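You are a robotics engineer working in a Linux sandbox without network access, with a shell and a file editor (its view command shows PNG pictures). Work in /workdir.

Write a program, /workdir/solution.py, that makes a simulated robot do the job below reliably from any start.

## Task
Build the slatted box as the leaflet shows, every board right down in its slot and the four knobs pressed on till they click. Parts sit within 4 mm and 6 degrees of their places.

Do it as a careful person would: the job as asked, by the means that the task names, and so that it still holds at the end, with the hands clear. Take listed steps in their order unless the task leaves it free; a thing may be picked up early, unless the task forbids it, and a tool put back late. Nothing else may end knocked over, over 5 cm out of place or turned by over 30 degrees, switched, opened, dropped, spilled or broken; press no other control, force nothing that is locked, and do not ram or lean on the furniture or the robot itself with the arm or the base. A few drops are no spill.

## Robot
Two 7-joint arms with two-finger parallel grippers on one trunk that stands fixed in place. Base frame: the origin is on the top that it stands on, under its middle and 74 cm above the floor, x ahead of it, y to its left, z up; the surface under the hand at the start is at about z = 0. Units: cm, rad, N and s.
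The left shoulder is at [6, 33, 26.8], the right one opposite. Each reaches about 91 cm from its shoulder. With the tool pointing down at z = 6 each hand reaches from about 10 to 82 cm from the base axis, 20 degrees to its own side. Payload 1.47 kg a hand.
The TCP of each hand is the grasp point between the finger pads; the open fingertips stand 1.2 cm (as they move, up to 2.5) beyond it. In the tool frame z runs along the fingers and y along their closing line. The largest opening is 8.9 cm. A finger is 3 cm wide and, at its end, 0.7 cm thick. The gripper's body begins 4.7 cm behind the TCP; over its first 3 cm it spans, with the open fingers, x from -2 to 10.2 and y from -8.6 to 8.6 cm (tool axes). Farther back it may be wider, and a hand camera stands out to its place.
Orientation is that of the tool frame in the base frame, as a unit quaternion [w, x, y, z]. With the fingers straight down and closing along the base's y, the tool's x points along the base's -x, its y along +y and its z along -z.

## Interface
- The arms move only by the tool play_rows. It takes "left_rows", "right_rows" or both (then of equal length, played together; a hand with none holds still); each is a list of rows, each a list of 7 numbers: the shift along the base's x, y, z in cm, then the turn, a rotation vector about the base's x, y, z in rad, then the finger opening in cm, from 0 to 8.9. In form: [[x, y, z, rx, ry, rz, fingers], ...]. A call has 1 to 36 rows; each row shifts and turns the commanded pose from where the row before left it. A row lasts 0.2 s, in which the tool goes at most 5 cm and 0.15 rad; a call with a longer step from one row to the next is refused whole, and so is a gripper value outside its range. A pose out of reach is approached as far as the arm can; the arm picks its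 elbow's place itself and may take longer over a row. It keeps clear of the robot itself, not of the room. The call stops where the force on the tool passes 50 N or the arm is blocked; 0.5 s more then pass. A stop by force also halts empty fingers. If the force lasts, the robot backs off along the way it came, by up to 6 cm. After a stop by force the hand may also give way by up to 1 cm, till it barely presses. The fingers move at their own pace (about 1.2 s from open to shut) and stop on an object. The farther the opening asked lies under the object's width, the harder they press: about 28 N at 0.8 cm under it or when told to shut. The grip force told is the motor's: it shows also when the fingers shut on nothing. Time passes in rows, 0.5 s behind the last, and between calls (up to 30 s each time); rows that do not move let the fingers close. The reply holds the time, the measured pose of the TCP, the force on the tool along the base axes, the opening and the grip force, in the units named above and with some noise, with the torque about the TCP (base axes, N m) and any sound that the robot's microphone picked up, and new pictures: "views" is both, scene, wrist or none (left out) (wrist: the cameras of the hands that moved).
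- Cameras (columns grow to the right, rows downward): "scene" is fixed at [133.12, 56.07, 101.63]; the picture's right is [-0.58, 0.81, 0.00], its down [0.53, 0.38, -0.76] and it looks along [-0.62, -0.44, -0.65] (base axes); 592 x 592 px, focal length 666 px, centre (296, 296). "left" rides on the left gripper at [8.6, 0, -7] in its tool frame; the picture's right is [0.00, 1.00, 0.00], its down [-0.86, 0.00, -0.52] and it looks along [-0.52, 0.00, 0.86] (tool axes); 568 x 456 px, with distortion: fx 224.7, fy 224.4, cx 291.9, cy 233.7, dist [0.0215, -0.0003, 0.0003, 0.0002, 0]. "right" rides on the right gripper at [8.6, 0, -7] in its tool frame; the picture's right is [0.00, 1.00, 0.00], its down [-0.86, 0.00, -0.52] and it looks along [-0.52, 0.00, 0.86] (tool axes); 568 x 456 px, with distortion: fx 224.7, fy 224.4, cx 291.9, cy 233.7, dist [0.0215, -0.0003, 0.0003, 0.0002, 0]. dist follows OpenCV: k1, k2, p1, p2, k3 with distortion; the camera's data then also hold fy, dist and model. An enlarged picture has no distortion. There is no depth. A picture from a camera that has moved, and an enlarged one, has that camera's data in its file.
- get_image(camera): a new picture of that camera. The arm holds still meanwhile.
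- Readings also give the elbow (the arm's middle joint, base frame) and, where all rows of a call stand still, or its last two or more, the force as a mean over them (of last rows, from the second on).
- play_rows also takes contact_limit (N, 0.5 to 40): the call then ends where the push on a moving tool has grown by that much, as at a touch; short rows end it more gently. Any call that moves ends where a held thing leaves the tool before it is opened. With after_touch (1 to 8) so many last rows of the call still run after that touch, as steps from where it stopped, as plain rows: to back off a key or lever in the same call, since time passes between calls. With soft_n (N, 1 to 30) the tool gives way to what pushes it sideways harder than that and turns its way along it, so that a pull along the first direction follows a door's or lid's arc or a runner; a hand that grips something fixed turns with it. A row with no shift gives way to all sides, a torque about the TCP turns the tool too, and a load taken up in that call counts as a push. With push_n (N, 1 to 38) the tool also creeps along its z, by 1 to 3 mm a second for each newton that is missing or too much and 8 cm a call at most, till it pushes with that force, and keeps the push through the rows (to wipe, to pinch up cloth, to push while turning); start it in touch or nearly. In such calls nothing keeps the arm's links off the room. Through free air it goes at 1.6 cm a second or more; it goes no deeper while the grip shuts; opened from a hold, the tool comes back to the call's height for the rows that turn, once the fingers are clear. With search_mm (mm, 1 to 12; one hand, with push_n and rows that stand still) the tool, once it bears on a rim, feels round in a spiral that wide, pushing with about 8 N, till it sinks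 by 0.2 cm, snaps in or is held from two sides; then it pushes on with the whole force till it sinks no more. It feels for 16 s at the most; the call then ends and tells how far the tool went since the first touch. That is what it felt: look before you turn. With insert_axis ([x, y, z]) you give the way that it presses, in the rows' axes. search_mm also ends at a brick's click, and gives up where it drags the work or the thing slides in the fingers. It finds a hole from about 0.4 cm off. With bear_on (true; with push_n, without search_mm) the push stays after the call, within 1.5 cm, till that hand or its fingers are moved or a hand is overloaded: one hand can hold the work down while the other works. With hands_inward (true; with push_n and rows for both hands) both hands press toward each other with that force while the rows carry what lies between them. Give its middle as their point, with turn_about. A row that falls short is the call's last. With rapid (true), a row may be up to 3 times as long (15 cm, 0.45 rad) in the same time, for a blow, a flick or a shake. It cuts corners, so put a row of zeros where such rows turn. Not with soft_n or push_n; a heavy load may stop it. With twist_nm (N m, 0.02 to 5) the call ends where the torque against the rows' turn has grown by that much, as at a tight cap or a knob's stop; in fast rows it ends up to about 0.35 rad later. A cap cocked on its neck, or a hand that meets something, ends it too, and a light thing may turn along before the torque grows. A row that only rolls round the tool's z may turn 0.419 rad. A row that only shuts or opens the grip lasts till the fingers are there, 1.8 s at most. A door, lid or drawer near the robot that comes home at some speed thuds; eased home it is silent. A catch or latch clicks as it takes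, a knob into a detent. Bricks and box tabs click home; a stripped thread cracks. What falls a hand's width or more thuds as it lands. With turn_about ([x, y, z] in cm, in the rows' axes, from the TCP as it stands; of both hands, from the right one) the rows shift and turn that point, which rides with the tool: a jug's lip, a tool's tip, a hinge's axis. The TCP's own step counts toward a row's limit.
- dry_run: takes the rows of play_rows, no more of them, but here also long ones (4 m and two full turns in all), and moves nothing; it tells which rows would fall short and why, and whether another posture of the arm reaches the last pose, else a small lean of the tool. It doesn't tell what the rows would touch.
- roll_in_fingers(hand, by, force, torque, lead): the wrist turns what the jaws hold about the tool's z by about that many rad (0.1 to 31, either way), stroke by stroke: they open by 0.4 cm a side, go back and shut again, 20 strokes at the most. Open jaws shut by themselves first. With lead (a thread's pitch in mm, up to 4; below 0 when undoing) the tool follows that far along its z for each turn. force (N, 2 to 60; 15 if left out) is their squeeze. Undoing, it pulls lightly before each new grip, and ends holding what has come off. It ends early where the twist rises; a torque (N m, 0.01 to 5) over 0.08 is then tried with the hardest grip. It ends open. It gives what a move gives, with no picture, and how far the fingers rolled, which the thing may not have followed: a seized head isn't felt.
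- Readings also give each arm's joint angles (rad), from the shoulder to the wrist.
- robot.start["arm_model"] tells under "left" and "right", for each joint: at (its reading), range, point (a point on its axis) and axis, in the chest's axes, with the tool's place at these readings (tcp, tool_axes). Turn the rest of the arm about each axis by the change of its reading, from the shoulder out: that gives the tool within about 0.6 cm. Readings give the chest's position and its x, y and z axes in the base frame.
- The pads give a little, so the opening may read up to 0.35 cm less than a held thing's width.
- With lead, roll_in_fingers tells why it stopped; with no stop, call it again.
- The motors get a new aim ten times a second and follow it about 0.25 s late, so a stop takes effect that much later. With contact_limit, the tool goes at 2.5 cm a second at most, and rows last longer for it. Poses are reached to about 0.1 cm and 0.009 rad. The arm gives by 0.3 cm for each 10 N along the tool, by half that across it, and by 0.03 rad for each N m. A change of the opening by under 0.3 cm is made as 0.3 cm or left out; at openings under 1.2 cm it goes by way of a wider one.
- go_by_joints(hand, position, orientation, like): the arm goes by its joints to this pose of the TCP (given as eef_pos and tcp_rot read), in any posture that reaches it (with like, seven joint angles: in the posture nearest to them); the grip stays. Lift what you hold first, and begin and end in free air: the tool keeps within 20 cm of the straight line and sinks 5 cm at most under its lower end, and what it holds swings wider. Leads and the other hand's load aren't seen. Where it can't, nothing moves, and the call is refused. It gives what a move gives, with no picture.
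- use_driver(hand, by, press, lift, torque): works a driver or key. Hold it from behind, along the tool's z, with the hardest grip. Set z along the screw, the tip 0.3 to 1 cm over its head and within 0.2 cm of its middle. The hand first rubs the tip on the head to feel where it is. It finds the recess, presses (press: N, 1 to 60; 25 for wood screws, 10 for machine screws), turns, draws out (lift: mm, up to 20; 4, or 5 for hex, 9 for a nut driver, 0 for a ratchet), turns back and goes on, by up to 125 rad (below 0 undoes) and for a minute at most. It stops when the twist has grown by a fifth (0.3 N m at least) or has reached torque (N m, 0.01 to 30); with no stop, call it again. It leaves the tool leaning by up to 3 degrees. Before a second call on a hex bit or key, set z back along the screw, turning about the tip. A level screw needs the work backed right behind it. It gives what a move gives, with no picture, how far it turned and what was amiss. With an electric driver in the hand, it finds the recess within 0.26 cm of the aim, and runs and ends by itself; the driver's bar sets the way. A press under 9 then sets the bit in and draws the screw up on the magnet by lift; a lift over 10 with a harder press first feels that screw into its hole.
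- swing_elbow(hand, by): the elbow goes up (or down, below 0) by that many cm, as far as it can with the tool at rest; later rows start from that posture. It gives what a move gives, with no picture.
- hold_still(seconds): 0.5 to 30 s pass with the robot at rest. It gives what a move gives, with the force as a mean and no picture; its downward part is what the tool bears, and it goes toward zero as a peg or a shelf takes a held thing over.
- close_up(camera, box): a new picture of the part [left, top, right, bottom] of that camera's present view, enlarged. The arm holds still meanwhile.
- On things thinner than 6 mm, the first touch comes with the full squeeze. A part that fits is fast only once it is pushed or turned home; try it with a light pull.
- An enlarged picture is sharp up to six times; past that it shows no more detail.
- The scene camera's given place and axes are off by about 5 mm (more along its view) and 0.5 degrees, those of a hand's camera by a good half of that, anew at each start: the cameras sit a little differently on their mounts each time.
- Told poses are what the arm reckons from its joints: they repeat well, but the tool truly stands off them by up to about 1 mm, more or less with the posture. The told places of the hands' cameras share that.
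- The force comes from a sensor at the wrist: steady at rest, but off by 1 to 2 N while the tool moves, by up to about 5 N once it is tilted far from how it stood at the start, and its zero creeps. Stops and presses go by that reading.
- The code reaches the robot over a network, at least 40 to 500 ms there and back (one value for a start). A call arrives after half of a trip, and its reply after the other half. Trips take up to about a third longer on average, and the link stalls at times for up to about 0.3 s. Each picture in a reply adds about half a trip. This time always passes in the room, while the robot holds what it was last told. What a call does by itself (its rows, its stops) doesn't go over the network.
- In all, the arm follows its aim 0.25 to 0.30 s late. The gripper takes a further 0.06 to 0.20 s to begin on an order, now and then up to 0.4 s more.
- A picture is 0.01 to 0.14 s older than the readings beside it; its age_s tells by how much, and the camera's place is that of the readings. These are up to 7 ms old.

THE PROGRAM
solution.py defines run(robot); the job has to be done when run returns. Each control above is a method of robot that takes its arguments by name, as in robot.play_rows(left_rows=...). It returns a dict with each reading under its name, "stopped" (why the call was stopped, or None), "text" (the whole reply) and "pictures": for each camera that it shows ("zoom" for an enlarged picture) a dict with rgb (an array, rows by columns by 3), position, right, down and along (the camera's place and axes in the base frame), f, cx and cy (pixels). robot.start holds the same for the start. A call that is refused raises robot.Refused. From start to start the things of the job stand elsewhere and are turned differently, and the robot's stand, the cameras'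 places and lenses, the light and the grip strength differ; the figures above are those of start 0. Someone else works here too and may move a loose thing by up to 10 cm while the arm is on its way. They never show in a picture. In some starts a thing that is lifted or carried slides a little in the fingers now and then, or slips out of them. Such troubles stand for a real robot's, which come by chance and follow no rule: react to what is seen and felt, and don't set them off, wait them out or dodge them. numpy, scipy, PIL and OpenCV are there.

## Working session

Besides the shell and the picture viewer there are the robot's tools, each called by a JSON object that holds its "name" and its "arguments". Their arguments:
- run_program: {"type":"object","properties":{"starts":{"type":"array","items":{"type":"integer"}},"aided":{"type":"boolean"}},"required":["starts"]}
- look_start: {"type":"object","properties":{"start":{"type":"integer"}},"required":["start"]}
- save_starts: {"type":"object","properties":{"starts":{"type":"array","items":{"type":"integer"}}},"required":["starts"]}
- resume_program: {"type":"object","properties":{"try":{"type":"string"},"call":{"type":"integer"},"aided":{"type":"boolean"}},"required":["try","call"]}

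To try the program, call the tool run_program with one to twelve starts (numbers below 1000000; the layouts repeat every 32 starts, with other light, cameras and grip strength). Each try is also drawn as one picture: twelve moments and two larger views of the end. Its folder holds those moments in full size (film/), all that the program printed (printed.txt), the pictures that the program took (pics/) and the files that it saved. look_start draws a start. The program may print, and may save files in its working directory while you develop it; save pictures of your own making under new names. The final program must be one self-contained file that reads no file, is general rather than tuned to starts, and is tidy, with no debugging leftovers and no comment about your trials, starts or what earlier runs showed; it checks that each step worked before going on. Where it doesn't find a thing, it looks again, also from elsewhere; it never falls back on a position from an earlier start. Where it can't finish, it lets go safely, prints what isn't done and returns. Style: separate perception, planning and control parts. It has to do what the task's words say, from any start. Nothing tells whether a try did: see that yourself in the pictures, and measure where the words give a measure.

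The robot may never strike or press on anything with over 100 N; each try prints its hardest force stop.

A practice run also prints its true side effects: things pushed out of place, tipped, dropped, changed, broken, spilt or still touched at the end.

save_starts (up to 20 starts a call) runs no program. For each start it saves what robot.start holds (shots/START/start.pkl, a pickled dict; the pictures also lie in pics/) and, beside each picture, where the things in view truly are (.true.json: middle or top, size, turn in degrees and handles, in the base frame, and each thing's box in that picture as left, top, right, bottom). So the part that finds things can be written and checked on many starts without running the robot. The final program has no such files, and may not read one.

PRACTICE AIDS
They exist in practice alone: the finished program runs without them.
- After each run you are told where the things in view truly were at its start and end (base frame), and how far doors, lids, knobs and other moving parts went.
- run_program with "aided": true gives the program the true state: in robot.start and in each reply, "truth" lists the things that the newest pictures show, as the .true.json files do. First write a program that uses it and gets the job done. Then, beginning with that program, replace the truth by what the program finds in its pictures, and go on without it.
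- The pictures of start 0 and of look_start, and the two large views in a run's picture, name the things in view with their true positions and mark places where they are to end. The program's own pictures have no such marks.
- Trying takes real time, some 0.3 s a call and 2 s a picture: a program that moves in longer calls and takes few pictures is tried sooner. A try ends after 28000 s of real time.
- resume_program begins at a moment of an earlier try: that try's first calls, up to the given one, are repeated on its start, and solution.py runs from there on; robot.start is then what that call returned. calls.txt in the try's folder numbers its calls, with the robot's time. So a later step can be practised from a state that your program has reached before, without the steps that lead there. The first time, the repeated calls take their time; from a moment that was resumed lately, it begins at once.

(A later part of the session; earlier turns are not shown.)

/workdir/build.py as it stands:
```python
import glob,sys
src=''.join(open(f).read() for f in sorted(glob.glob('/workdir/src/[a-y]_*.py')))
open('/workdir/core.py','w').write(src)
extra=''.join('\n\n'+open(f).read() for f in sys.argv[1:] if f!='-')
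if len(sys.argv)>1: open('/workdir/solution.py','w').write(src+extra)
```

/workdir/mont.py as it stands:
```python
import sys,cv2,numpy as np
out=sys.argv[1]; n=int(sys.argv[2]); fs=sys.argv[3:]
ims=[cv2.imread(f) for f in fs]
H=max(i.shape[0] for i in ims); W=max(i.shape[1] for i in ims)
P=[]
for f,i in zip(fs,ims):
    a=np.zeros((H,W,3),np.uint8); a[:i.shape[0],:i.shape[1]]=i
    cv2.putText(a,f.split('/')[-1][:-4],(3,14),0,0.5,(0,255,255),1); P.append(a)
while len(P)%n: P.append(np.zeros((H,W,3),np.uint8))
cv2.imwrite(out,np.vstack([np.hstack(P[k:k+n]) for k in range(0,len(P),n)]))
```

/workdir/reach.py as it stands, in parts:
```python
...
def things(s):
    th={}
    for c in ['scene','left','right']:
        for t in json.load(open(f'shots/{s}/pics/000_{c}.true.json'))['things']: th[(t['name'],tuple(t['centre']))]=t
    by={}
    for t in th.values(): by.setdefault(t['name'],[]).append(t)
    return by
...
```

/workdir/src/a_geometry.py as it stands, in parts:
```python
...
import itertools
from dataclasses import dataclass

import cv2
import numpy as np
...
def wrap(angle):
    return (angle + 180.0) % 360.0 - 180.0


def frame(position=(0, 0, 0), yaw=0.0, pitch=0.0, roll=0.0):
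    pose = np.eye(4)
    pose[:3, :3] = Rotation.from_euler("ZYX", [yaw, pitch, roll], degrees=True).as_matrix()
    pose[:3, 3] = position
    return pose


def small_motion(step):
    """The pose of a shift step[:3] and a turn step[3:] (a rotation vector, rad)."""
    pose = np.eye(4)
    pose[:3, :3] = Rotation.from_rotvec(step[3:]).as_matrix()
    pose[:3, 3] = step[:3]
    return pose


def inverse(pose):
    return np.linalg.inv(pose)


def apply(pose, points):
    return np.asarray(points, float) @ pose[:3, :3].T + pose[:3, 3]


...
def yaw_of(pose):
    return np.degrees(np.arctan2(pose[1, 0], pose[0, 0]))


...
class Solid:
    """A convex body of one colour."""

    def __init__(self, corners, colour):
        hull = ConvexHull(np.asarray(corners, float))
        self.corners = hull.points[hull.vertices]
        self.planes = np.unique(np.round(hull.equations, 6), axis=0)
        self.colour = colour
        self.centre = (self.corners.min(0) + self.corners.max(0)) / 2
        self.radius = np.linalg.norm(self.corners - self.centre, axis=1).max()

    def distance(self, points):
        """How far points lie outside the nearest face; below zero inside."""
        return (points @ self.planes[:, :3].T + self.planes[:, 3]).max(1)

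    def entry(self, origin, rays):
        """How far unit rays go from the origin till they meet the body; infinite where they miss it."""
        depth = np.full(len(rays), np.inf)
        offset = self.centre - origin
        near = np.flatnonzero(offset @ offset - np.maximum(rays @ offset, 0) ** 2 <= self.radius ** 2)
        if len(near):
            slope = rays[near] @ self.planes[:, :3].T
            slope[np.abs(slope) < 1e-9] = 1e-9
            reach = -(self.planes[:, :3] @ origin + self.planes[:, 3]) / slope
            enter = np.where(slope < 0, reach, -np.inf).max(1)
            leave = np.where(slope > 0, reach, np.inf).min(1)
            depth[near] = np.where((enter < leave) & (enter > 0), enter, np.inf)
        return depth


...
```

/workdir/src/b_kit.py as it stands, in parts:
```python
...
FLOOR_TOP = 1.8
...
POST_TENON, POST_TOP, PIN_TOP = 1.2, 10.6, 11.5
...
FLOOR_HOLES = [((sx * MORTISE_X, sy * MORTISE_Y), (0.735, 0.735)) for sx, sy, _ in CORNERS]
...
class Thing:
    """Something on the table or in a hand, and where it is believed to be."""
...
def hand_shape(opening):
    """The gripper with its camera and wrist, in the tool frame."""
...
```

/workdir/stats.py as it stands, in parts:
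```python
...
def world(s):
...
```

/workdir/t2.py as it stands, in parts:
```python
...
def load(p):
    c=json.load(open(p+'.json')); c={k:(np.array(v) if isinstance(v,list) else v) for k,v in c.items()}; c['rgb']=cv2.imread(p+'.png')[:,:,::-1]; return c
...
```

View /tmp/m2.png

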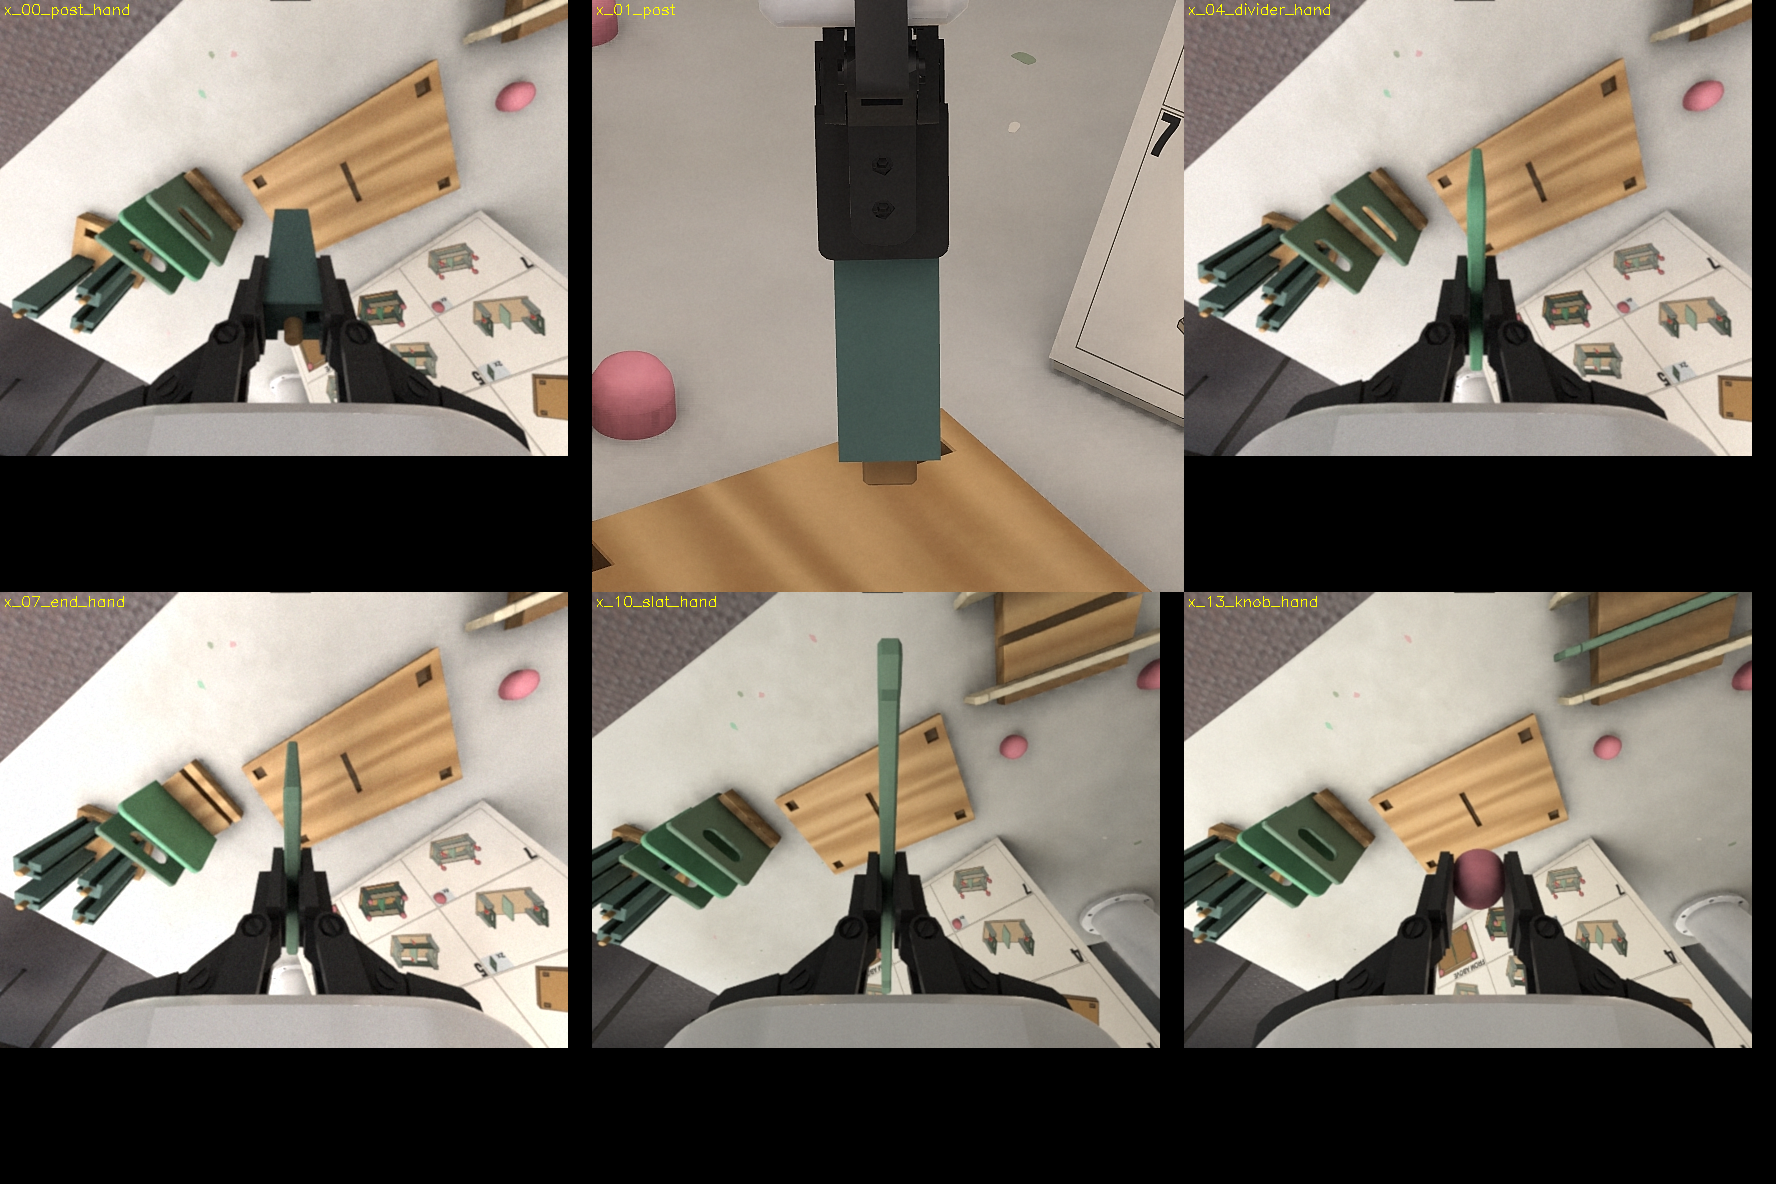

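```bash
cd /workdir; python -c "
import pickle,numpy as np
S=pickle.load(open('runs/006_start1/S.pkl','rb'))
for i,(n,c,r) in enumerate(S):
    print(i,n,{k:(np.round(v,5).tolist() if k!='rgb' else v.shape) for k,v in c.items() if k!='model'} if i<3 else (c['f'],c['rgb'].shape), r['left_eef_pos'],r['right_eef_pos'],r['left_opening'],r['right_opening'])
S=pickle.load(open('runs/007_start3/S.pkl','rb'))
for i,(n,c,r) in enumerate(S):
    print(i,n,{k:(np.round(v,5).tolist() if k!='rgb' else v.shape) for k,v in c.items() if k!='model'})
S=pickle.load(open('runs/005_start5/S.pkl','rb'))
for i,(n,c,r) in enumerate(S):
    print(i,n,round(c['f']),c['rgb'].shape,np.round(c['position'],1),'dist' in c)
d=pickle.load(open('shots/3/start.pkl','rb')); print(d.keys()); print(d['arm_model']['left']); print({k:v for k,v in d['pictures']['left'].items() if k!='rgb'})
"
```

```text
0 post_hand {'position': [62.52, 0.7, 31.09], 'right': [-0.5041, -0.8636, 0.0042], 'down': [-0.7374, 0.433, 0.5184], 'along': [-0.4495, 0.2584, -0.8551], 'f': 224.7, 'cx': 291.9, 'cy': 233.7, 'fy': 224.4, 'dist': [0.0215, -0.0003, 0.0003, 0.0002, 0.0], 'age_s': 0.04, 'rgb': (456, 568, 3)} [55.06, 4.99, 24.1] [40.0, -45.09, 30.01] 2.59 8.88
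1 post {'position': [95.52, 73.55, 66.18], 'right': [-0.8473, 0.5311, 0.0], 'down': [0.294, 0.4691, -0.8327], 'along': [-0.4422, -0.7056, -0.5537], 'f': 3650.9, 'cx': 382.1, 'cy': 522.0, 'age_s': 0.029, 'rgb': (592, 592, 3)} [55.06, 4.99, 24.1] [40.0, -45.09, 30.01] 2.59 8.88
2 post {'position': [95.52, 73.55, 66.18], 'right': [-0.8473, 0.5311, 0.0], 'down': [0.294, 0.4691, -0.8327], 'along': [-0.4422, -0.7056, -0.5537], 'f': 6693.4, 'cx': 453.9, 'cy': 582.1, 'age_s': 0.036, 'rgb': (592, 592, 3)} [55.06, 4.99, 24.1] [40.0, -45.09, 30.01] 2.59 8.88
3 gripper (2510.0, (592, 592, 3)) [54.97, 5.12, 24.04] [40.0, -45.09, 30.0] 2.59 8.88
4 divider_hand (224.7, (456, 568, 3)) [55.1, 4.97, 24.0] [40.0, -45.09, 30.0] 0.67 8.88
5 divider (3089.3, (592, 592, 3)) [55.1, 4.97, 24.0] [40.0, -45.09, 30.0] 0.67 8.88
6 divider (6693.4, (592, 592, 3)) [55.1, 4.97, 24.0] [40.0, -45.09, 30.0] 0.67 8.88
7 end_hand (224.7, (456, 568, 3)) [54.95, 4.93, 23.95] [40.0, -45.09, 30.0] 0.67 8.88
8 end (3089.3, (592, 592, 3)) [54.95, 4.93, 23.95] [40.0, -45.09, 30.0] 0.67 8.88
9 end (6693.4, (592, 592, 3)) [54.95, 4.93, 23.95] [40.0, -45.09, 30.0] 0.67 8.88
10 slat_hand (224.7, (456, 568, 3)) [35.01, 45.05, 30.01] [54.96, -4.9, 24.0] 2.59 0.67
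11 slat (2113.7, (592, 592, 3)) [35.01, 45.05, 30.01] [54.96, -4.9, 24.0] 2.59 0.67
12 slat (6693.4, (592, 592, 3)) [35.01, 45.05, 30.01] [54.96, -4.9, 24.0] 2.59 0.67
13 knob_hand (224.7, (456, 568, 3)) [35.01, 45.05, 30.01] [55.03, -4.87, 24.12] 2.59 2.8
14 knob (3650.9, (592, 592, 3)) [35.01, 45.05, 30.01] [55.03, -4.87, 24.12] 2.59 2.8
15 knob (6693.4, (592, 592, 3)) [35.01, 45.05, 30.01] [55.03, -4.87, 24.12] 2.59 2.8
16 knob (6693.4, (592, 592, 3)) [35.01, 45.04, 30.01] [55.05, -5.05, 23.93] 2.59 2.8
17 knob (6693.4, (592, 592, 3)) [35.01, 45.05, 30.01] [54.96, -5.1, 23.98] 2.59 2.8
0 survey_left {'position': [61.86, 26.92, 43.83], 'right': [-0.0041, -1.0, 0.0009], 'down': [-0.8986, 0.0041, 0.4386], 'along': [-0.4386, 0.001, -0.8987], 'f': 227.7, 'cx': 290.9, 'cy': 232.0, 'age_s': 0.103, 'rgb': (453, 568, 3)}
1 survey_right {'position': [62.02, -27.17, 43.69], 'right': [-0.0028, -1.0, 0.0026], 'down': [-0.8976, 0.0037, 0.4409], 'along': [-0.4409, -0.0012, -0.8976], 'f': 227.7, 'cx': 290.9, 'cy': 232.0, 'age_s': 0.113, 'rgb': (453, 568, 3)}
0 panel 4003 (592, 592, 3) [91.  51.6 76.2] False
1 panel 4003 (592, 592, 3) [91.  51.6 76.2] False
2 panel 4003 (592, 592, 3) [91.  51.6 76.2] False
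3 panel 4003 (592, 592, 3) [91.  51.6 76.2] False
4 panel 4003 (592, 592, 3) [91.  51.6 76.2] False
5 panel 4003 (592, 592, 3) [91.  51.6 76.2] False
6 panel 4003 (592, 592, 3) [91.  51.6 76.2] False
7 panel 4003 (592, 592, 3) [91.  51.6 76.2] False
8 panel 4003 (592, 592, 3) [91.  51.6 76.2] False
9 posts 225 (456, 568, 3) [51.3 28.6 32.4] True
10 posts 633 (453, 568, 3) [51.3 28.6 32.4] False
11 post 1341 (453, 568, 3) [51.2 28.7 32.4] False
12 post 1342 (453, 568, 3) [51.2 28.7 32.4] False
13 post 1340 (453, 568, 3) [51.2 28.7 32.4] False
14 post 1323 (453, 568, 3) [51.2 28.7 32.4] False
15 posts 225 (456, 568, 3) [35.3 28.8 26.9] True
16 posts 638 (453, 568, 3) [35.3 28.8 26.9] False
17 boards 225 (456, 568, 3) [43.2 15.1 30.5] True
18 boards 576 (453, 568, 3) [43.2 15.1 30.5] False
19 boards 225 (456, 568, 3) [43.2 31.2 31. ] True
20 boards 797 (453, 568, 3) [43.2 31.1 31. ] False
21 floor 225 (456, 568, 3) [47.2 -5.  29.8] True
22 floor 425 (453, 568, 3) [47.2 -5.  29.8] False
23 floor 1144 (453, 568, 3) [47.2 -5.  29.8] False
24 floor 1326 (453, 568, 3) [47.2 -5.  29.8] False
25 slats 225 (456, 568, 3) [ 56.2 -39.5  26.5] True
26 slats 425 (453, 568, 3) [ 56.2 -39.5  26.5] False
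27 slats 225 (456, 568, 3) [ 33.4 -39.2  16.8] True
28 slats 430 (453, 568, 3) [ 33.4 -39.2  16.8] False
29 knob 1341 (453, 568, 3) [ 33.4 -39.2  16.8] False
dict_keys(['stopped', 'text', 't', 'left_eef_pos', 'left_tcp_rot', 'left_wrist_force', 'left_torque', 'left_opening', 'left_finger_force', 'left_joint angles', 'left_elbow', 'right_eef_pos', 'right_tcp_rot', 'right_wrist_force', 'right_torque', 'right_opening', 'right_finger_force', 'right_joint angles', 'right_elbow', 'chest position', 'chest axes', 'pictures', 'arm_model'])
{'at': [0.84142, -0.26773, -0.17209, 2.06123, -0.0473, 1.34513, -2.45673], 'range': [[-3.05433, 3.05433], [-2.02458, 2.05949], [-3.05433, 3.05433], [-0.05236, 3.15905], [-3.05433, 3.05433], [-1.65806, 3.10669], [-3.05433, 3.05433]], 'point': [[6.0, 33.0, 0.0], [6.0, 33.0, 0.0], [0.83, 38.78, 28.26], [4.83, 35.66, 29.63], [32.24, 13.71, 29.49], [32.24, 13.71, 29.49], [38.12, 8.9, 19.79]], 'axis': [[0.0, 0.0, -1.0], [0.7455, 0.6665, 0.0], [0.1763, -0.1972, -0.9644], [0.6244, 0.7798, -0.0453], [-0.7543, 0.617, 0.2243], [0.6333, 0.7739, 0.0007], [-0.0001, -0.0008, 1.0]], 'slides': [False, False, False, False, False, False, False], 'tcp': [38.12, 8.91, 4.81], 'tool_axes': [[-1.0, 0.0009, -0.0001], [0.0009, 1.0, 0.0008], [0.0001, 0.0008, -1.0]]}
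{'position': array([29.55,  8.91, 38.61]), 'right': array([-0.e+00,  1.e+00,  2.e-04]), 'down': array([ 0.856, -0.   ,  0.517]), 'along': array([ 5.17e-01,  2.00e-04, -8.56e-01]), 'f': 224.7, 'cx': 291.9, 'cy': 233.7, 'fy': 224.4, 'dist': array([ 0.0215, -0.0003,  0.0003,  0.0002,  0.    ]), 'model': 'radial', 'age_s': 0.111}
```

```bash
cd /workdir; python - <<'EOF'
import re
s=open('src/a_geometry.py').read()
s=s.replace('''        self.radius = np.linalg.norm(self.corners - self.centre, axis=1).max()
''','''        self.radius = np.linalg.norm(self.corners - self.centre, axis=1).max()
        ribs = {tuple(sorted(pair)) for face in hull.simplices for pair in itertools.combinations(face, 2)}
        skin = np.vstack([np.linspace(a, b, 2 + int(np.linalg.norm(b - a) / 0.6))
                          for a, b in hull.points[sorted(ribs)]])
        self.skin = skin[np.unique(np.round(skin / 0.4), axis=0, return_index=True)[1]]
''')
s=s.replace('"""A convex body of one colour."""','"""A convex body of one colour; its skin is a set of points spread over it."""')
s=s.replace("from dataclasses import dataclass\n","from dataclasses import dataclass\nfrom functools import cached_property, lru_cache\n")
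open('src/a_geometry.py','w').write(s)
EOF
cat > src/c_perception.py <<'EOF'


# ======================================================================================================
# Perception: shapes are found by their colours, then laid onto the edges in the pictures
# ======================================================================================================

# The hue of each paint as (log R/G, log B/G), with the table taken as white.
HUES = {"plain": (0.0, 0.0), "wood": (0.21, -0.32), "teal": (-0.22, -0.05), "sage": (-0.20, -0.18),
        "mint": (-0.41, -0.27), "cream": (0.06, -0.15), "pink": (0.43, 0.11)}
HUE_SPREAD = 0.045

# How far a pose may be off, as three shifts (cm) and three turns (rad) in its own axes.
ON_TABLE = (2.0, 2.0, 0.08, 0.003, 0.003, 0.2)
ON_MOUNT = (0.3, 0.3, 0.3, 0.006, 0.006, 0.006)
FIXED = (1e-6,) * 6


class Camera:
    """What has been learnt about a camera: how it truly sits on its mount, and its colour cast."""

    def __init__(self, name):
        self.name = name
        self.mount = np.eye(4)
        self.cast = None


class View:
    """An undistorted picture and where it was taken from; `blockers` stand in front of the lens."""

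    def __init__(self, camera, picture, blockers=()):
        self.camera, self.blockers = camera, list(blockers)
        self.rgb = picture["rgb"].astype(np.float32)
        self.focal = picture["f"]
        self.centre = np.array([picture["cx"], picture["cy"]]) - 0.5
        self.told = np.eye(4)
        self.told[:3] = np.column_stack([picture[key] for key in ("right", "down", "along", "position")])

    @property
    def pose(self):
        return self.told @ self.camera.mount

    def project(self, points):
        """The pixels and the depths of points."""
        local = apply(inverse(self.pose), points)
        return self.centre + self.focal * local[..., :2] / np.maximum(local[..., 2:], 0.1), local[..., 2]

    def rays(self, pixels):
        rays = np.column_stack([(pixels - self.centre) / self.focal, np.ones(len(pixels))]) @ self.pose[:3, :3].T
        return rays / np.linalg.norm(rays, axis=1)[:, None]

    def contains(self, pixels, margin=4):
        return ((pixels > margin) & (pixels < np.array(self.rgb.shape[1::-1]) - margin)).all(-1)

    def trace(self, pixels, scene):
        """For each pixel the distance, the thing and the colour that ought to show there."""
        rays = self.rays(pixels)
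        distance = np.full(len(rays), np.inf)
        owner, colour = np.full(len(rays), None), np.full(len(rays), "plain", object)
        for thing in [*scene, *self.blockers]:
            into = inverse(thing.pose)
            origin, local_rays = apply(into, self.pose[:3, 3]), rays @ into[:3, :3].T
            for solid in thing.solids:
                entry = solid.entry(origin, local_rays)
                nearer = entry < distance
                distance[nearer], owner[nearer], colour[nearer] = entry[nearer], thing, solid.colour
        return distance, owner, colour

    @cached_property
    def clear(self):
        """One where no blocker hides the room."""
        mask = np.ones(self.rgb.shape[:2], np.float32)
        for blocker in self.blockers:
            for solid in blocker.solids:
                pixels, depth = self.project(apply(blocker.pose, solid.skin))
                if (depth > 1).sum() > 2:
                    cv2.fillConvexPoly(mask, cv2.convexHull(pixels[depth > 1].astype(np.int32)), 0)
        return mask

    @cached_property
    def likeness(self):
        """For each paint, how likely each pixel is to show it."""
        level = np.log(cv2.GaussianBlur(self.rgb, (0, 0), 0.9) + 4)
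        hue = level[..., [0, 2]] - level[..., [1]]
        if self.camera.cast is None:
            table = self.project(np.mgrid[40:70, -45:45, 0:1].reshape(3, -1).T)[0]
            table = table[self.contains(table)][None]
            brightness = sample(level[..., 1], table)[0]
            self.camera.cast = np.median(sample(hue, table)[0][brightness > np.percentile(brightness, 30)], axis=0)
        hue = hue - self.camera.cast
        odds = {}
        for name, paint in HUES.items():
            paint = np.array(paint, np.float32)
            depth_of_shade = np.clip(hue @ paint / (paint @ paint + 1e-9), 0.85, 1.5)
            miss = ((hue - depth_of_shade[..., None] * paint) ** 2).sum(-1) / HUE_SPREAD ** 2
            odds[name] = (1 + miss / 6) ** -4
        total = sum(odds.values()) + 1e-4
        return {name: (value / total).astype(np.float32) for name, value in odds.items()}


def sample(image, pixels):
    return cv2.remap(np.ascontiguousarray(image), pixels.astype(np.float32), None, cv2.INTER_LINEAR,
                     borderMode=cv2.BORDER_REPLICATE)


def walk_round(view, ring, spacing=4.0):
    """Points at even steps of pixels round a closed line, and its outward normals in the picture."""
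    pixels, depth = view.project(ring)
    sides = np.roll(pixels, -1, 0) - pixels
    lengths = np.linalg.norm(sides, axis=1) + 1e-9
    ends = np.cumsum(lengths)
    stations = np.arange(spacing / 2, ends[-1], max(spacing, ends[-1] / 1500))
    side = np.searchsorted(ends, stations)
    share = 1 - (ends[side] - stations) / lengths[side]
    after = (side + 1) % len(ring)
    share = share * depth[side] / (share * depth[side] + (1 - share) * depth[after])
    points = ring[side] + share[:, None] * (ring[after] - ring[side])
    sense = np.sign(cv2.contourArea(pixels.astype(np.float32), oriented=True))
    return points, sense * np.column_stack([sides[side, 1], -sides[side, 0]]) / lengths[side, None]


def outline(view, thing, scene):
    """The edges of a thing that ought to show: (points, outward normals, the colour within) for each."""
    loops = []
    for solid in thing.solids:
        corners = apply(thing.pose, solid.corners)
        pixels, depth = view.project(corners)
        if solid.colour in HUES and solid.colour != "plain" and depth.min() > 1:
            loops.append((corners[cv2.convexHull(pixels.astype(np.float32), returnPoints=False)[:, 0]], solid.colour))
    if thing.kind == "floor" and loops:
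        square = np.array([(-1, -1), (1, -1), (1, 1), (-1, 1)])
        loops += [(apply(thing.pose, np.column_stack([middle + square * half, [FLOOR_TOP] * 4])), "hole")
                  for middle, half in FLOOR_HOLES]
    for ring, colour in loops:
        points, normals = walk_round(view, ring)
        inside = view.contains(view.project(points)[0], margin=6)
        points, normals = points[inside], normals[inside]
        if len(points):
            pixels = view.project(points)[0]
            traced = view.trace(np.vstack([pixels - 1.5 * normals, pixels + 3 * normals]), scene)
            (_, beyond), (owner, behind), (within, without) = (np.split(values, 2) for values in traced)
            if colour == "hole":
                shows = (owner == thing) & (behind == thing)
            else:
                shows = (owner == thing) & (within == colour) & (without != colour)
                shows &= beyond > np.linalg.norm(points - view.pose[:3, 3], axis=1) - 1.0
            if shows.any():
                yield points[shows], normals[shows], colour


def nearest_edges(view, points, normals, colour, reach):
    """Where, within `reach` along the normals, the colour ends: the pixels, and whether it does."""
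    pixels, depth = view.project(points)
    span = np.clip(reach * view.focal / depth, 2.5, 60)[:, None]
    steps = np.arange(-int(span.max()) - 6, int(span.max()) + 7)
    lines = pixels[:, None] + steps[None, :, None] * normals[:, None]
    profile = sample(view.rgb, lines)
    slope = gaussian_filter1d(profile, 0.9, axis=1, order=1)
    contrast = np.linalg.norm(slope, axis=2) / (gaussian_filter1d(profile.mean(2), 2.0, axis=1) + 40)
    if colour == "hole":
        ending = sample(view.likeness["wood"], lines + 3 * normals[:, None]) * (slope.sum(2) > 0)
    else:
        match = gaussian_filter1d(sample(view.likeness[colour], lines), 0.8, axis=1)
        ending = np.roll(match, 3, axis=1) - np.roll(match, -3, axis=1)
    peaks = (contrast >= np.roll(contrast, 1, axis=1)) & (contrast >= np.roll(contrast, -1, axis=1))
    usable = peaks & (np.abs(steps) <= span) & (ending > 0.2) & (contrast > 0.025) & view.contains(lines)
    merit = np.where(usable, ending * np.sqrt(contrast) / (1 + (steps / span) ** 2), 0)
    rows, best = np.arange(len(points)), np.clip(merit.argmax(1), 1, len(steps) - 2)
    before, at, after = (contrast[rows, best + k] for k in (-1, 0, 1))
    exact = steps[best] + np.clip(0.5 * (before - after) / np.minimum(before - 2 * at + after, -1e-9), -0.5, 0.5)
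    return pixels + exact[:, None] * normals, merit.max(1) > 0


def fit(views, things, scene, spread, reach=1.0, pivot=None, calibrate=False):
    """Moves things as one body, about the pivot or the first of them, till their outlines meet the edges.

    With `calibrate` the views' camera is moved on its mount as well.
    """
    start = (things[0].pose if pivot is None else pivot).copy()
    relative = [inverse(start) @ thing.pose for thing in things]
    camera = views[0].camera
    mount, body, state = camera.mount, start, np.zeros(12)
    stiffness = np.r_[spread, ON_MOUNT if calibrate else FIXED] ** -2.0
    for span in np.geomspace(reach, 0.12, 3 + int(3 * reach)):
        matches = []
        for view, thing in itertools.product(views, things):
            for points, normals, colour in outline(view, thing, scene):
                targets, found = nearest_edges(view, points, normals, colour, span)
                matches.append((view, apply(inverse(body), points[found]), normals[found], targets[found]))
        for _ in range(4):
            curvature, gradient = np.diag(stiffness), stiffness * state
            for view, points, normals, targets in matches:
                into_view = inverse(view.pose) @ body
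                local = apply(into_view, points)
                pixel = local[:, 2] / view.focal
                miss = (normals * (view.centre + local[:, :2] / pixel[:, None] - targets)).sum(1) * pixel
                pull = np.column_stack([normals, -(normals * local[:, :2]).sum(1) / local[:, 2]])
                own_pull = pull @ into_view[:3, :3]
                slopes = np.hstack([own_pull, np.cross(points, own_pull), -pull, -np.cross(local, pull)])
                weights = 2 * pixel / (0.025 ** 2 + (0.3 * pixel) ** 2) / (1 + (miss / (span / 3 + pixel / 2)) ** 2) ** 2
                curvature = curvature + slopes.T @ (weights[:, None] * slopes)
                gradient = gradient + slopes.T @ (weights * miss)
            state = state - np.linalg.solve(curvature, gradient)
            body = start @ small_motion(state[:6])
            if calibrate:
                camera.mount = mount @ small_motion(state[6:])
        for thing, place in zip(things, relative):
            thing.pose = body @ place


def agreement(views, things, scene):
    """The share of the things' outlines that the views bear out; None if too little of them shows."""
    met = length = 0.0
    for view, thing in itertools.product(views, things):
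        for points, normals, colour in outline(view, thing, scene):
            weight = 4 * view.project(points)[1] / view.focal
            met += weight[nearest_edges(view, points, normals, colour, 0.12)[1]].sum()
            length += weight.sum()
    return met / length if length > 2.0 else None


def likely_poses(views, things, count):
    """The poses on the table of the first thing at which the things, as one body, best match their colours."""
    cell, margin = 0.5, 60
    grid = np.mgrid[15:85:cell, -70:70:cell].transpose(1, 2, 0)
    marks = [(point, solid.colour) for thing in things for solid in thing.solids
             if solid.colour in HUES and solid.colour != "plain"
             for point in apply(inverse(things[0].pose) @ thing.pose, solid.skin + 0.35 * np.tanh(solid.centre - solid.skin))]
    marks = [marks[i] for i in np.random.default_rng(0).permutation(len(marks))[:160]]

    @lru_cache(None)
    def layer(height, colour):
        total, seen = 0.1, 0.3
        for view in views:
            pixels, depth = view.project(np.dstack([grid, np.full(grid.shape[:2], height)]))
            shows = view.contains(pixels) * (depth > 1) * sample(view.clear, pixels)
            painted = 0.7 * view.likeness[colour] + 0.3 * (1 - view.likeness["plain"])
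            total, seen = total + shows * sample(painted, pixels), seen + shows
        return np.pad((total / seen).astype(np.float32), margin)

    yaws = [0] if things[0].kind == "knob" else range(0, 360, 5)
    scores = np.zeros((len(yaws), *grid.shape[:2]), np.float32)
    for score, yaw in zip(scores, yaws):
        for (x, y, z), (_, colour) in zip(apply(frame(yaw=yaw), [point for point, _ in marks]), marks):
            i, j = margin + round(x / cell), margin + round(y / cell)
            score += layer(round(2 * z) / 2, colour)[i:i + grid.shape[0], j:j + grid.shape[1]]
    poses = []
    for _ in range(count):
        k, i, j = np.unravel_index(scores.argmax(), scores.shape)
        poses.append(frame([*grid[i, j], 0], yaws[k]))
        like = np.abs(wrap(np.array(yaws) - yaws[k])) < 25
        scores[like, max(i - 5, 0):i + 6, max(j - 5, 0):j + 6] = 0
    return poses


def carry_along(things, pose):
    """Moves things as one body so that the first comes to the pose."""
    motion = pose @ inverse(things[0].pose)
    for thing in things:
        thing.pose = motion @ thing.pose


def locate(views, things, scene, count=4):
    """Looks for things that stand together anywhere on the table: (agreement, pose of the first), best first."""
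    before, results = things[0].pose, []
    for pose in likely_poses(views, things, count):
        carry_along(things, pose)
        fit(views, things, scene, ON_TABLE, reach=1.5)
        results.append((agreement(views, things, scene) or 0.0, things[0].pose))
    carry_along(things, before)
    return sorted(results, key=lambda result: -result[0])


def groove_turn(view, post, scene):
    """By how much a post has to be turned for its grooves to be where they show; None if that isn't plain."""
    def shade(xs, ys):
        spots = apply(post.pose, [(x, y, POST_TOP) for x in xs for y in ys])
        pixels = view.project(spots)[0]
        shows = view.contains(pixels) & (view.trace(pixels, [t for t in scene if t is not post])[0]
                                         > np.linalg.norm(spots - view.pose[:3, 3], axis=1))
        return np.log(sample(view.rgb, pixels[None])[0] + 4) if shows.all() else None

    deep, across = np.linspace(0.8, 1.15, 3), np.linspace(-0.55, 0.0, 4)
    corners = shade((-1.1, -0.95, 0.95, 1.1), (-1.1, -0.95, 0.95, 1.1))
    merits = {}
    for turn, (sx, sy) in {0: (1, 1), 90: (-1, 1), 180: (-1, -1), -90: (1, -1)}.items():
        grooves = [shade(sx * deep, sy * across), shade(sx * across, sy * deep)]
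        if corners is None or any(groove is None for groove in grooves):
            return None
        merits[turn] = min(np.median(np.linalg.norm(groove - np.median(corners, axis=0), axis=1)) for groove in grooves)
    best, second = sorted(merits, key=merits.get, reverse=True)[:2]
    return best if merits[best] > 1.5 * merits[second] + 0.05 else None
EOF
cat >> src/b_kit.py <<'EOF'
EOF
python build.py && cat > dv.py <<'EOF'
from core import *
import core, pickle, time
import stats
def undist(c):
    c=dict(c)
    if 'dist' in c:
        K=np.array([[c['f'],0,c['cx']-.5],[0,c['fy'],c['cy']-.5],[0,0,1]]); K2=K.copy(); K2[1,1]=c['f']
        c['rgb']=cv2.undistort(c['rgb'],K,np.array(c['dist']),None,K2)
    return c
def tool_of(r,h):
    T=np.eye(4); q=r[h+'_tcp_rot']; T[:3,:3]=Rotation.from_quat([*q[1:],q[0]]).as_matrix(); T[:3,3]=r[h+'_eef_pos']; return T
def hand_of(r,h): return Thing('hand',tool_of(r,h),hand_shape(r[h+'_opening']))
def draw(view,things,scene,scale=1,reach=0.12):
    im=cv2.resize(view.rgb[:,:,::-1].astype(np.uint8),None,fx=scale,fy=scale,interpolation=cv2.INTER_CUBIC)
    for t in things:
        for p,n,c in outline(view,t,scene):
            tg,ok=nearest_edges(view,p,n,c,reach); px=view.project(p)[0]
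            for a,o in zip(px,ok):
                cv2.circle(im,tuple(int(v) for v in np.round((a+.5)*scale-.5)),1 if scale>1 else 0,(255,0,0) if o else (0,0,255),-1)
    return im
def rack(kind):
    R={'post holder':[('unread post',(x,y,1.0)) for x in(-3.1,3.1) for y in(-3.1,3.1)],
       'board holder':[('end board',(0,-4.3,.8)),('divider',(0,0,.8)),('end board',(0,4.3,.8))],
       'slat holder':[('cream slat',(0,6.3,.5)),('green slat',(0,2.1,.5)),('cream slat',(0,-2.1,.5)),('green slat',(0,-6.3,.5))]}.get(kind,[])
    return [Thing(kind,frame())]+[Thing(k,frame(p)) for k,p in R]
EOF
cat > t5.py <<'EOF'
from dv import *
S=pickle.load(open('runs/007_start3/S.pkl','rb'))
W=stats.world(3)
d=pickle.load(open('shots/3/start.pkl','rb'))
views=[View(Camera(h),c,[hand_of(r,h)]) for (n,c,r),h in zip(S,('left','right'))]+[View(Camera('scene'),d['pictures']['scene'])]
scene=[]
for kind in ('floor','post holder','board holder','slat holder','leaflet','knob'):
    g=rack(kind); t0=time.time()
    res=locate(views[:2] if kind!='leaflet' else views,g,scene+g,count=8 if kind=='knob' else 4)
    print(kind,round(time.time()-t0,1),[(round(a,2),np.round(p[:3,3],2).tolist(),round(yaw_of(p),1)) for a,p in res])
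    print('   truth',[(np.round(t.position,2).tolist(),round(yaw_of(t.pose))) for t in W if t.kind==kind])
    if kind=='knob': scene+=[Thing('knob',p) for a,p in res[:4]]
    else: carry_along(g,res[0][1]); scene+=g
cv2.imwrite('/tmp/o.png',np.vstack([draw(v,scene,scene,2) for v in views[:2]]))
cv2.imwrite('/tmp/o2.png',draw(views[2],scene,scene,2))
EOF
python t5.py
```

```text
floor 0.7 [(np.float64(0.89), [55.23, -5.06, -0.31], np.float64(1.6)), (np.float64(0.86), [55.22, -5.06, -0.32], np.float64(-178.3)), (np.float64(0.42), [53.35, -5.13, -0.33], np.float64(1.5)), (np.float64(0.4), [58.28, -4.98, -0.29], np.float64(-178.5))]
   truth [([55.9, -4.5, 0.0], -178)]
post holder 0.7 [(np.float64(0.85), [41.27, 37.32, -0.06], np.float64(166.7)), (np.float64(0.85), [41.27, 37.32, -0.06], np.float64(-103.3)), (np.float64(0.85), [41.27, 37.32, -0.06], np.float64(76.7)), (np.float64(0.85), [41.27, 37.32, -0.06], np.float64(-13.3))]
   truth [([41.55, 37.45, 0.0], 167)]
board holder 0.7 [(np.float64(0.77), [49.52, 21.75, -0.32], np.float64(14.9)), (np.float64(0.76), [49.52, 21.75, -0.31], np.float64(-165.1)), (np.float64(0.52), [48.72, 21.46, -0.25], np.float64(14.4)), (np.float64(0.25), [60.52, -31.99, 0.0], np.float64(-91.7))]
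   truth [([50.4, 22.1, 0.0], -165)]
slat holder 1.1 [(np.float64(0.95), [59.09, -32.96, -0.38], np.float64(88.1)), (np.float64(0.6), [59.18, -30.82, -0.28], np.float64(88.0)), (np.float64(0.6), [54.93, -32.8, -0.21], np.float64(-91.8)), (np.float64(0.54), [58.99, -36.45, -0.28], np.float64(88.3))]
   truth [([59.6, -32.78, 0.0], 88)]
leaflet 0.8 [(np.float64(0.29), [45.93, -5.35, -0.01], np.float64(-87.7)), (np.float64(0.18), [40.83, -16.12, -0.02], np.float64(-47.3)), (np.float64(0.05), [39.92, 1.52, 0.0], np.float64(-126.0)), (np.float64(0.05), [43.01, 0.6, 0.0], np.float64(-124.1))]
   truth []
knob 0.2 [(np.float64(1.0), [41.48, -19.08, 0.02], np.float64(-1.8)), (np.float64(1.0), [47.51, -24.1, 0.06], np.float64(-2.9)), (np.float64(1.0), [42.58, -33.27, 0.0], np.float64(-2.1)), (np.float64(0.45), [22.49, -29.46, 0.0], np.float64(-2.8)), (np.float64(0.43), [19.4, 11.74, 0.0], np.float64(-0.7)), (np.float64(0.29), [25.05, 13.01, 0.0], np.float64(0.2)), (0.0, [24.5, -3.5, 0.0], np.float64(-0.0)), (0.0, [26.5, 6.0, 0.0], np.float64(0.0))]
   truth [([22.7, -29.0, 0.0], 96), ([42.9, -33.0, 0.0], 130), ([41.8, -18.6, 0.0], -82), ([47.8, -23.7, 0.0], 137)]
```

View /tmp/o.png

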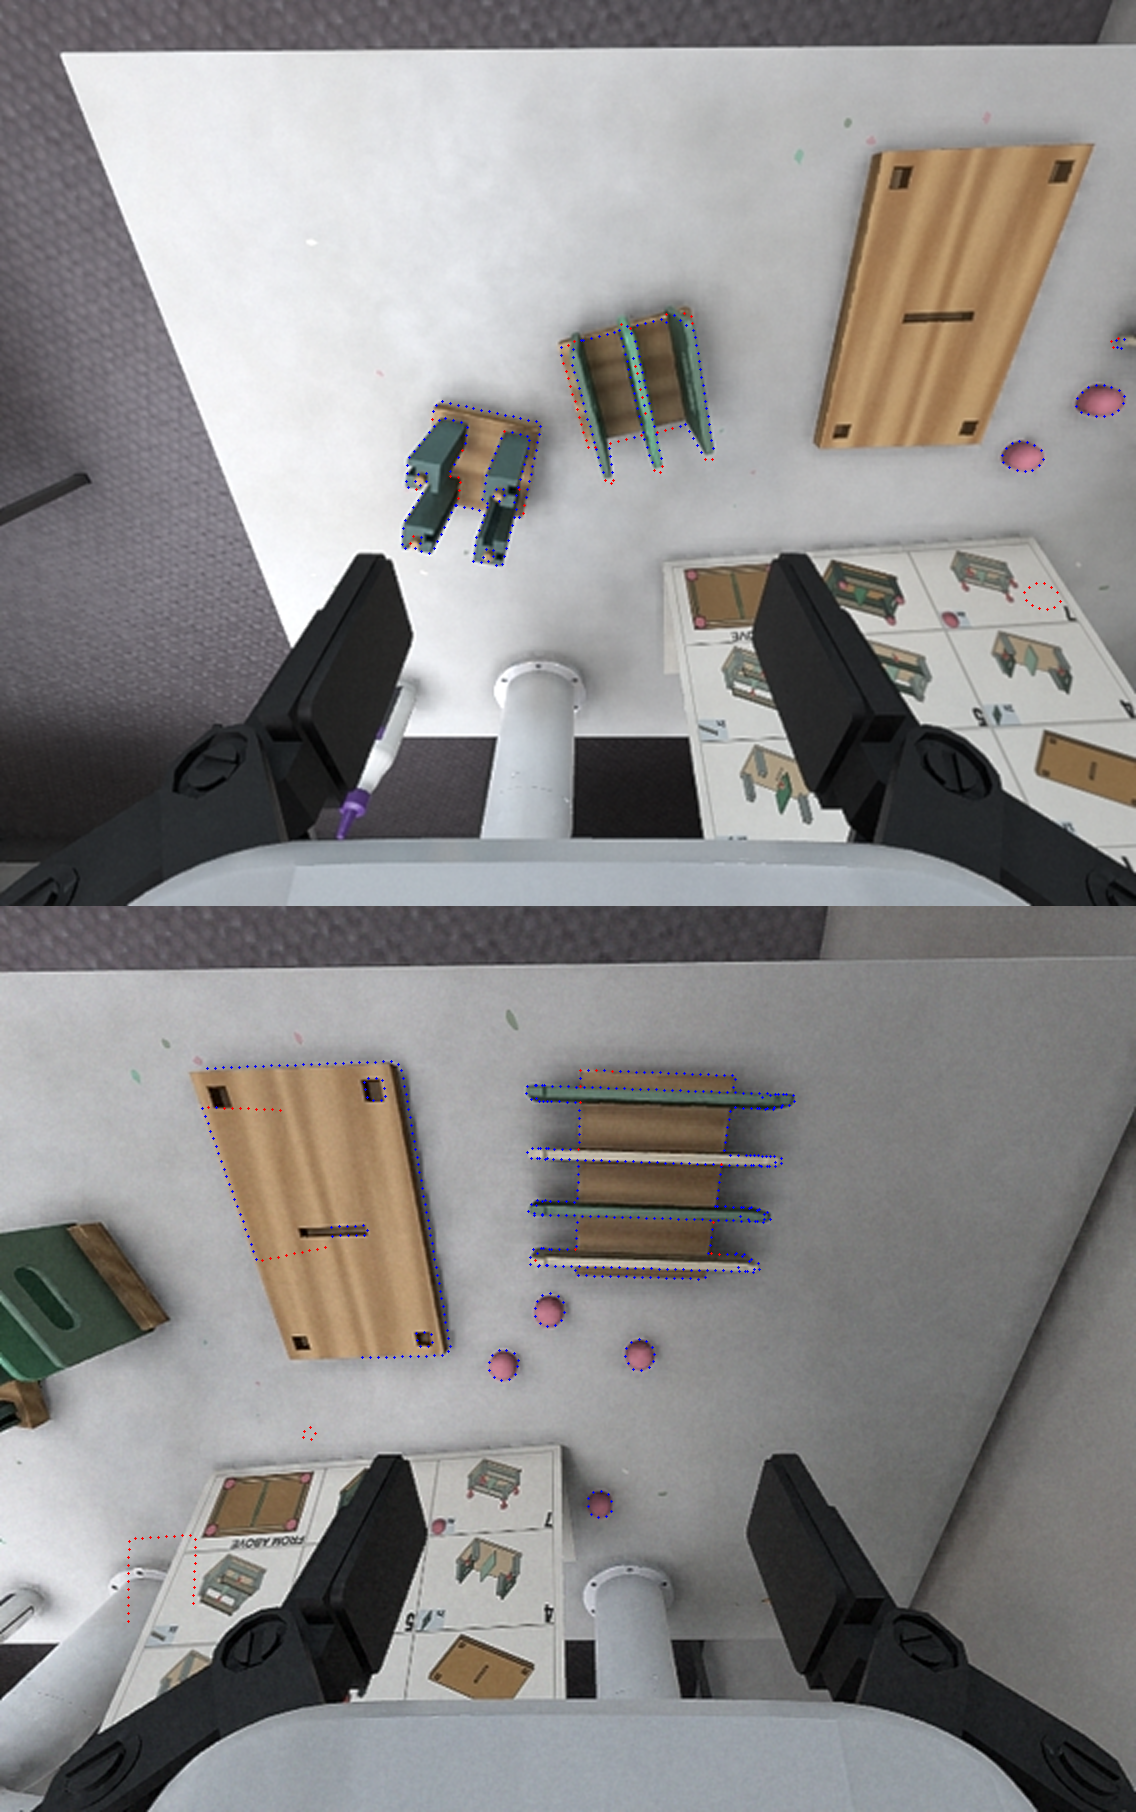

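View /tmp/o2.png

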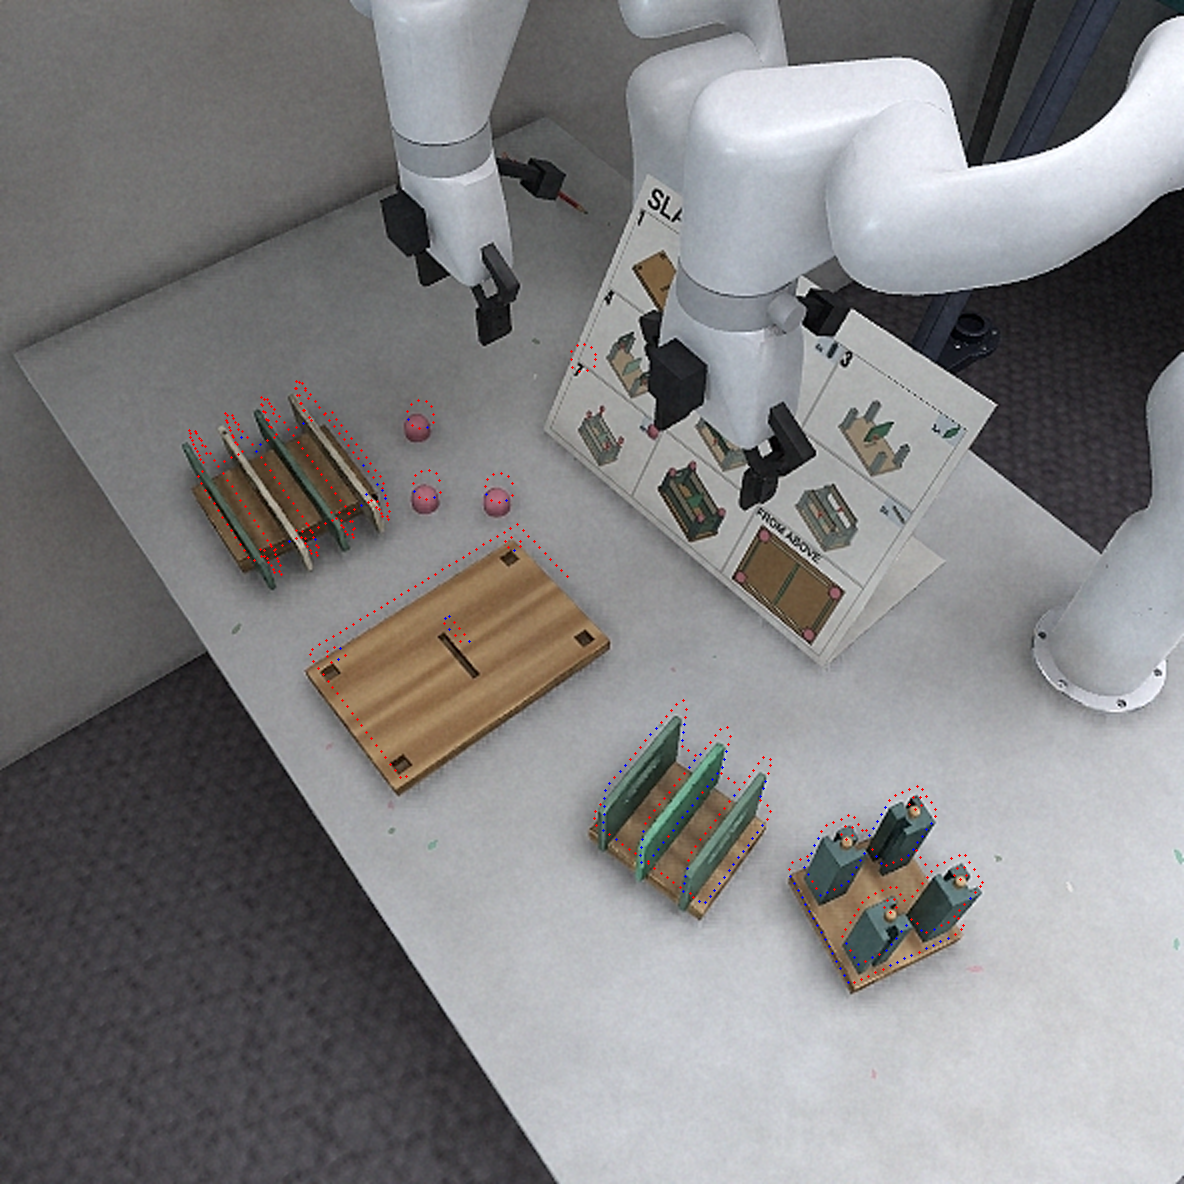

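```bash
cd /workdir; ls runs/005_start5/pics runs/004_start5/pics | head -60; sed -n 1,30p runs/005_start5/solution.py | tail -5; grep -n "panel" -B8 -A6 runs/005_start5/solution.py | tail -40; python mont.py /tmp/m.png 3 runs/005_start5/x_0[1-9]_panel.png
```

```text
runs/004_start5/pics:
000_left.json
000_left.png
000_right.json
000_right.png
000_scene.json
000_scene.png
004_scene.json
004_scene.png
005_zoom.json
005_zoom.png
006_zoom.json
006_zoom.png
007_zoom.json
007_zoom.png
008_zoom.json
008_zoom.png
009_zoom.json
009_zoom.png
010_zoom.json
010_zoom.png
013_left.json
013_left.png
015_left.json
015_left.png
016_zoom.json
016_zoom.png

runs/005_start5/pics:
000_left.json
000_left.png
000_right.json
000_right.png
000_scene.json
000_scene.png
004_zoom.json
004_zoom.png
005_zoom.json
005_zoom.png
006_zoom.json
006_zoom.png
007_zoom.json
007_zoom.png
008_zoom.json
008_zoom.png
009_zoom.json
009_zoom.png
010_zoom.json
010_zoom.png
011_zoom.json
011_zoom.png
012_zoom.json
012_zoom.png
014_left.json
014_left.png
015_zoom.json
015_zoom.png
016_zoom.json
016_zoom.png
017_zoom.json
    def keep(a,name):
        for k,v in a['pictures'].items():
            S.append((name,v,dict((k2,v2) for k2,v2 in r.last.items() if k2!='pictures')))
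            cv2.imwrite(f'x_{len(S):02d}_{name}.png',v['rgb'][:,:,::-1])
        return list(a['pictures'].values())[0]
31-    def zoom(h,c,P,w,name):
32-        u,v=proj(c,P); H=w*456/568 if h!='scene' else w
33-        W_,H_=(568,456) if h!='scene' else (592,592)
34-        u=np.clip(u,w/2,W_-w/2); v=np.clip(v,H/2,H_-H/2)
35-        return keep(robot.close_up(camera=h,box=[int(u-w/2),int(v-H/2),int(u+w/2),int(v+H/2)]),name)
36-    r.go('left',[40,45,32]); r.go('right',[40,-45,32])
37-    for i,(u,v) in enumerate([(220,140),(330,210),(460,290),(170,225),(275,305),(395,400),(125,310),(230,385),(345,480)]):
38-        u=310+u/2.04; v=110+v/2.04
39:        keep(robot.close_up(camera='scene',box=[int(u-45),int(v-45),int(u+45),int(v+45)]),'panel')
40-    # posts, from above
41-    h='left'
42-    r.go(h,[55,28.8,22],down(0,31))
43-    c=keep(robot.get_image(camera=h),'posts')
44-    zoom(h,c,[52,28.8,12],200,'posts')
45-    for P in [[54.6,25.3],[55.6,31.4],[49.5,32.4],[48.4,26.3]]: zoom(h,c,P+[12],95,'post')
```

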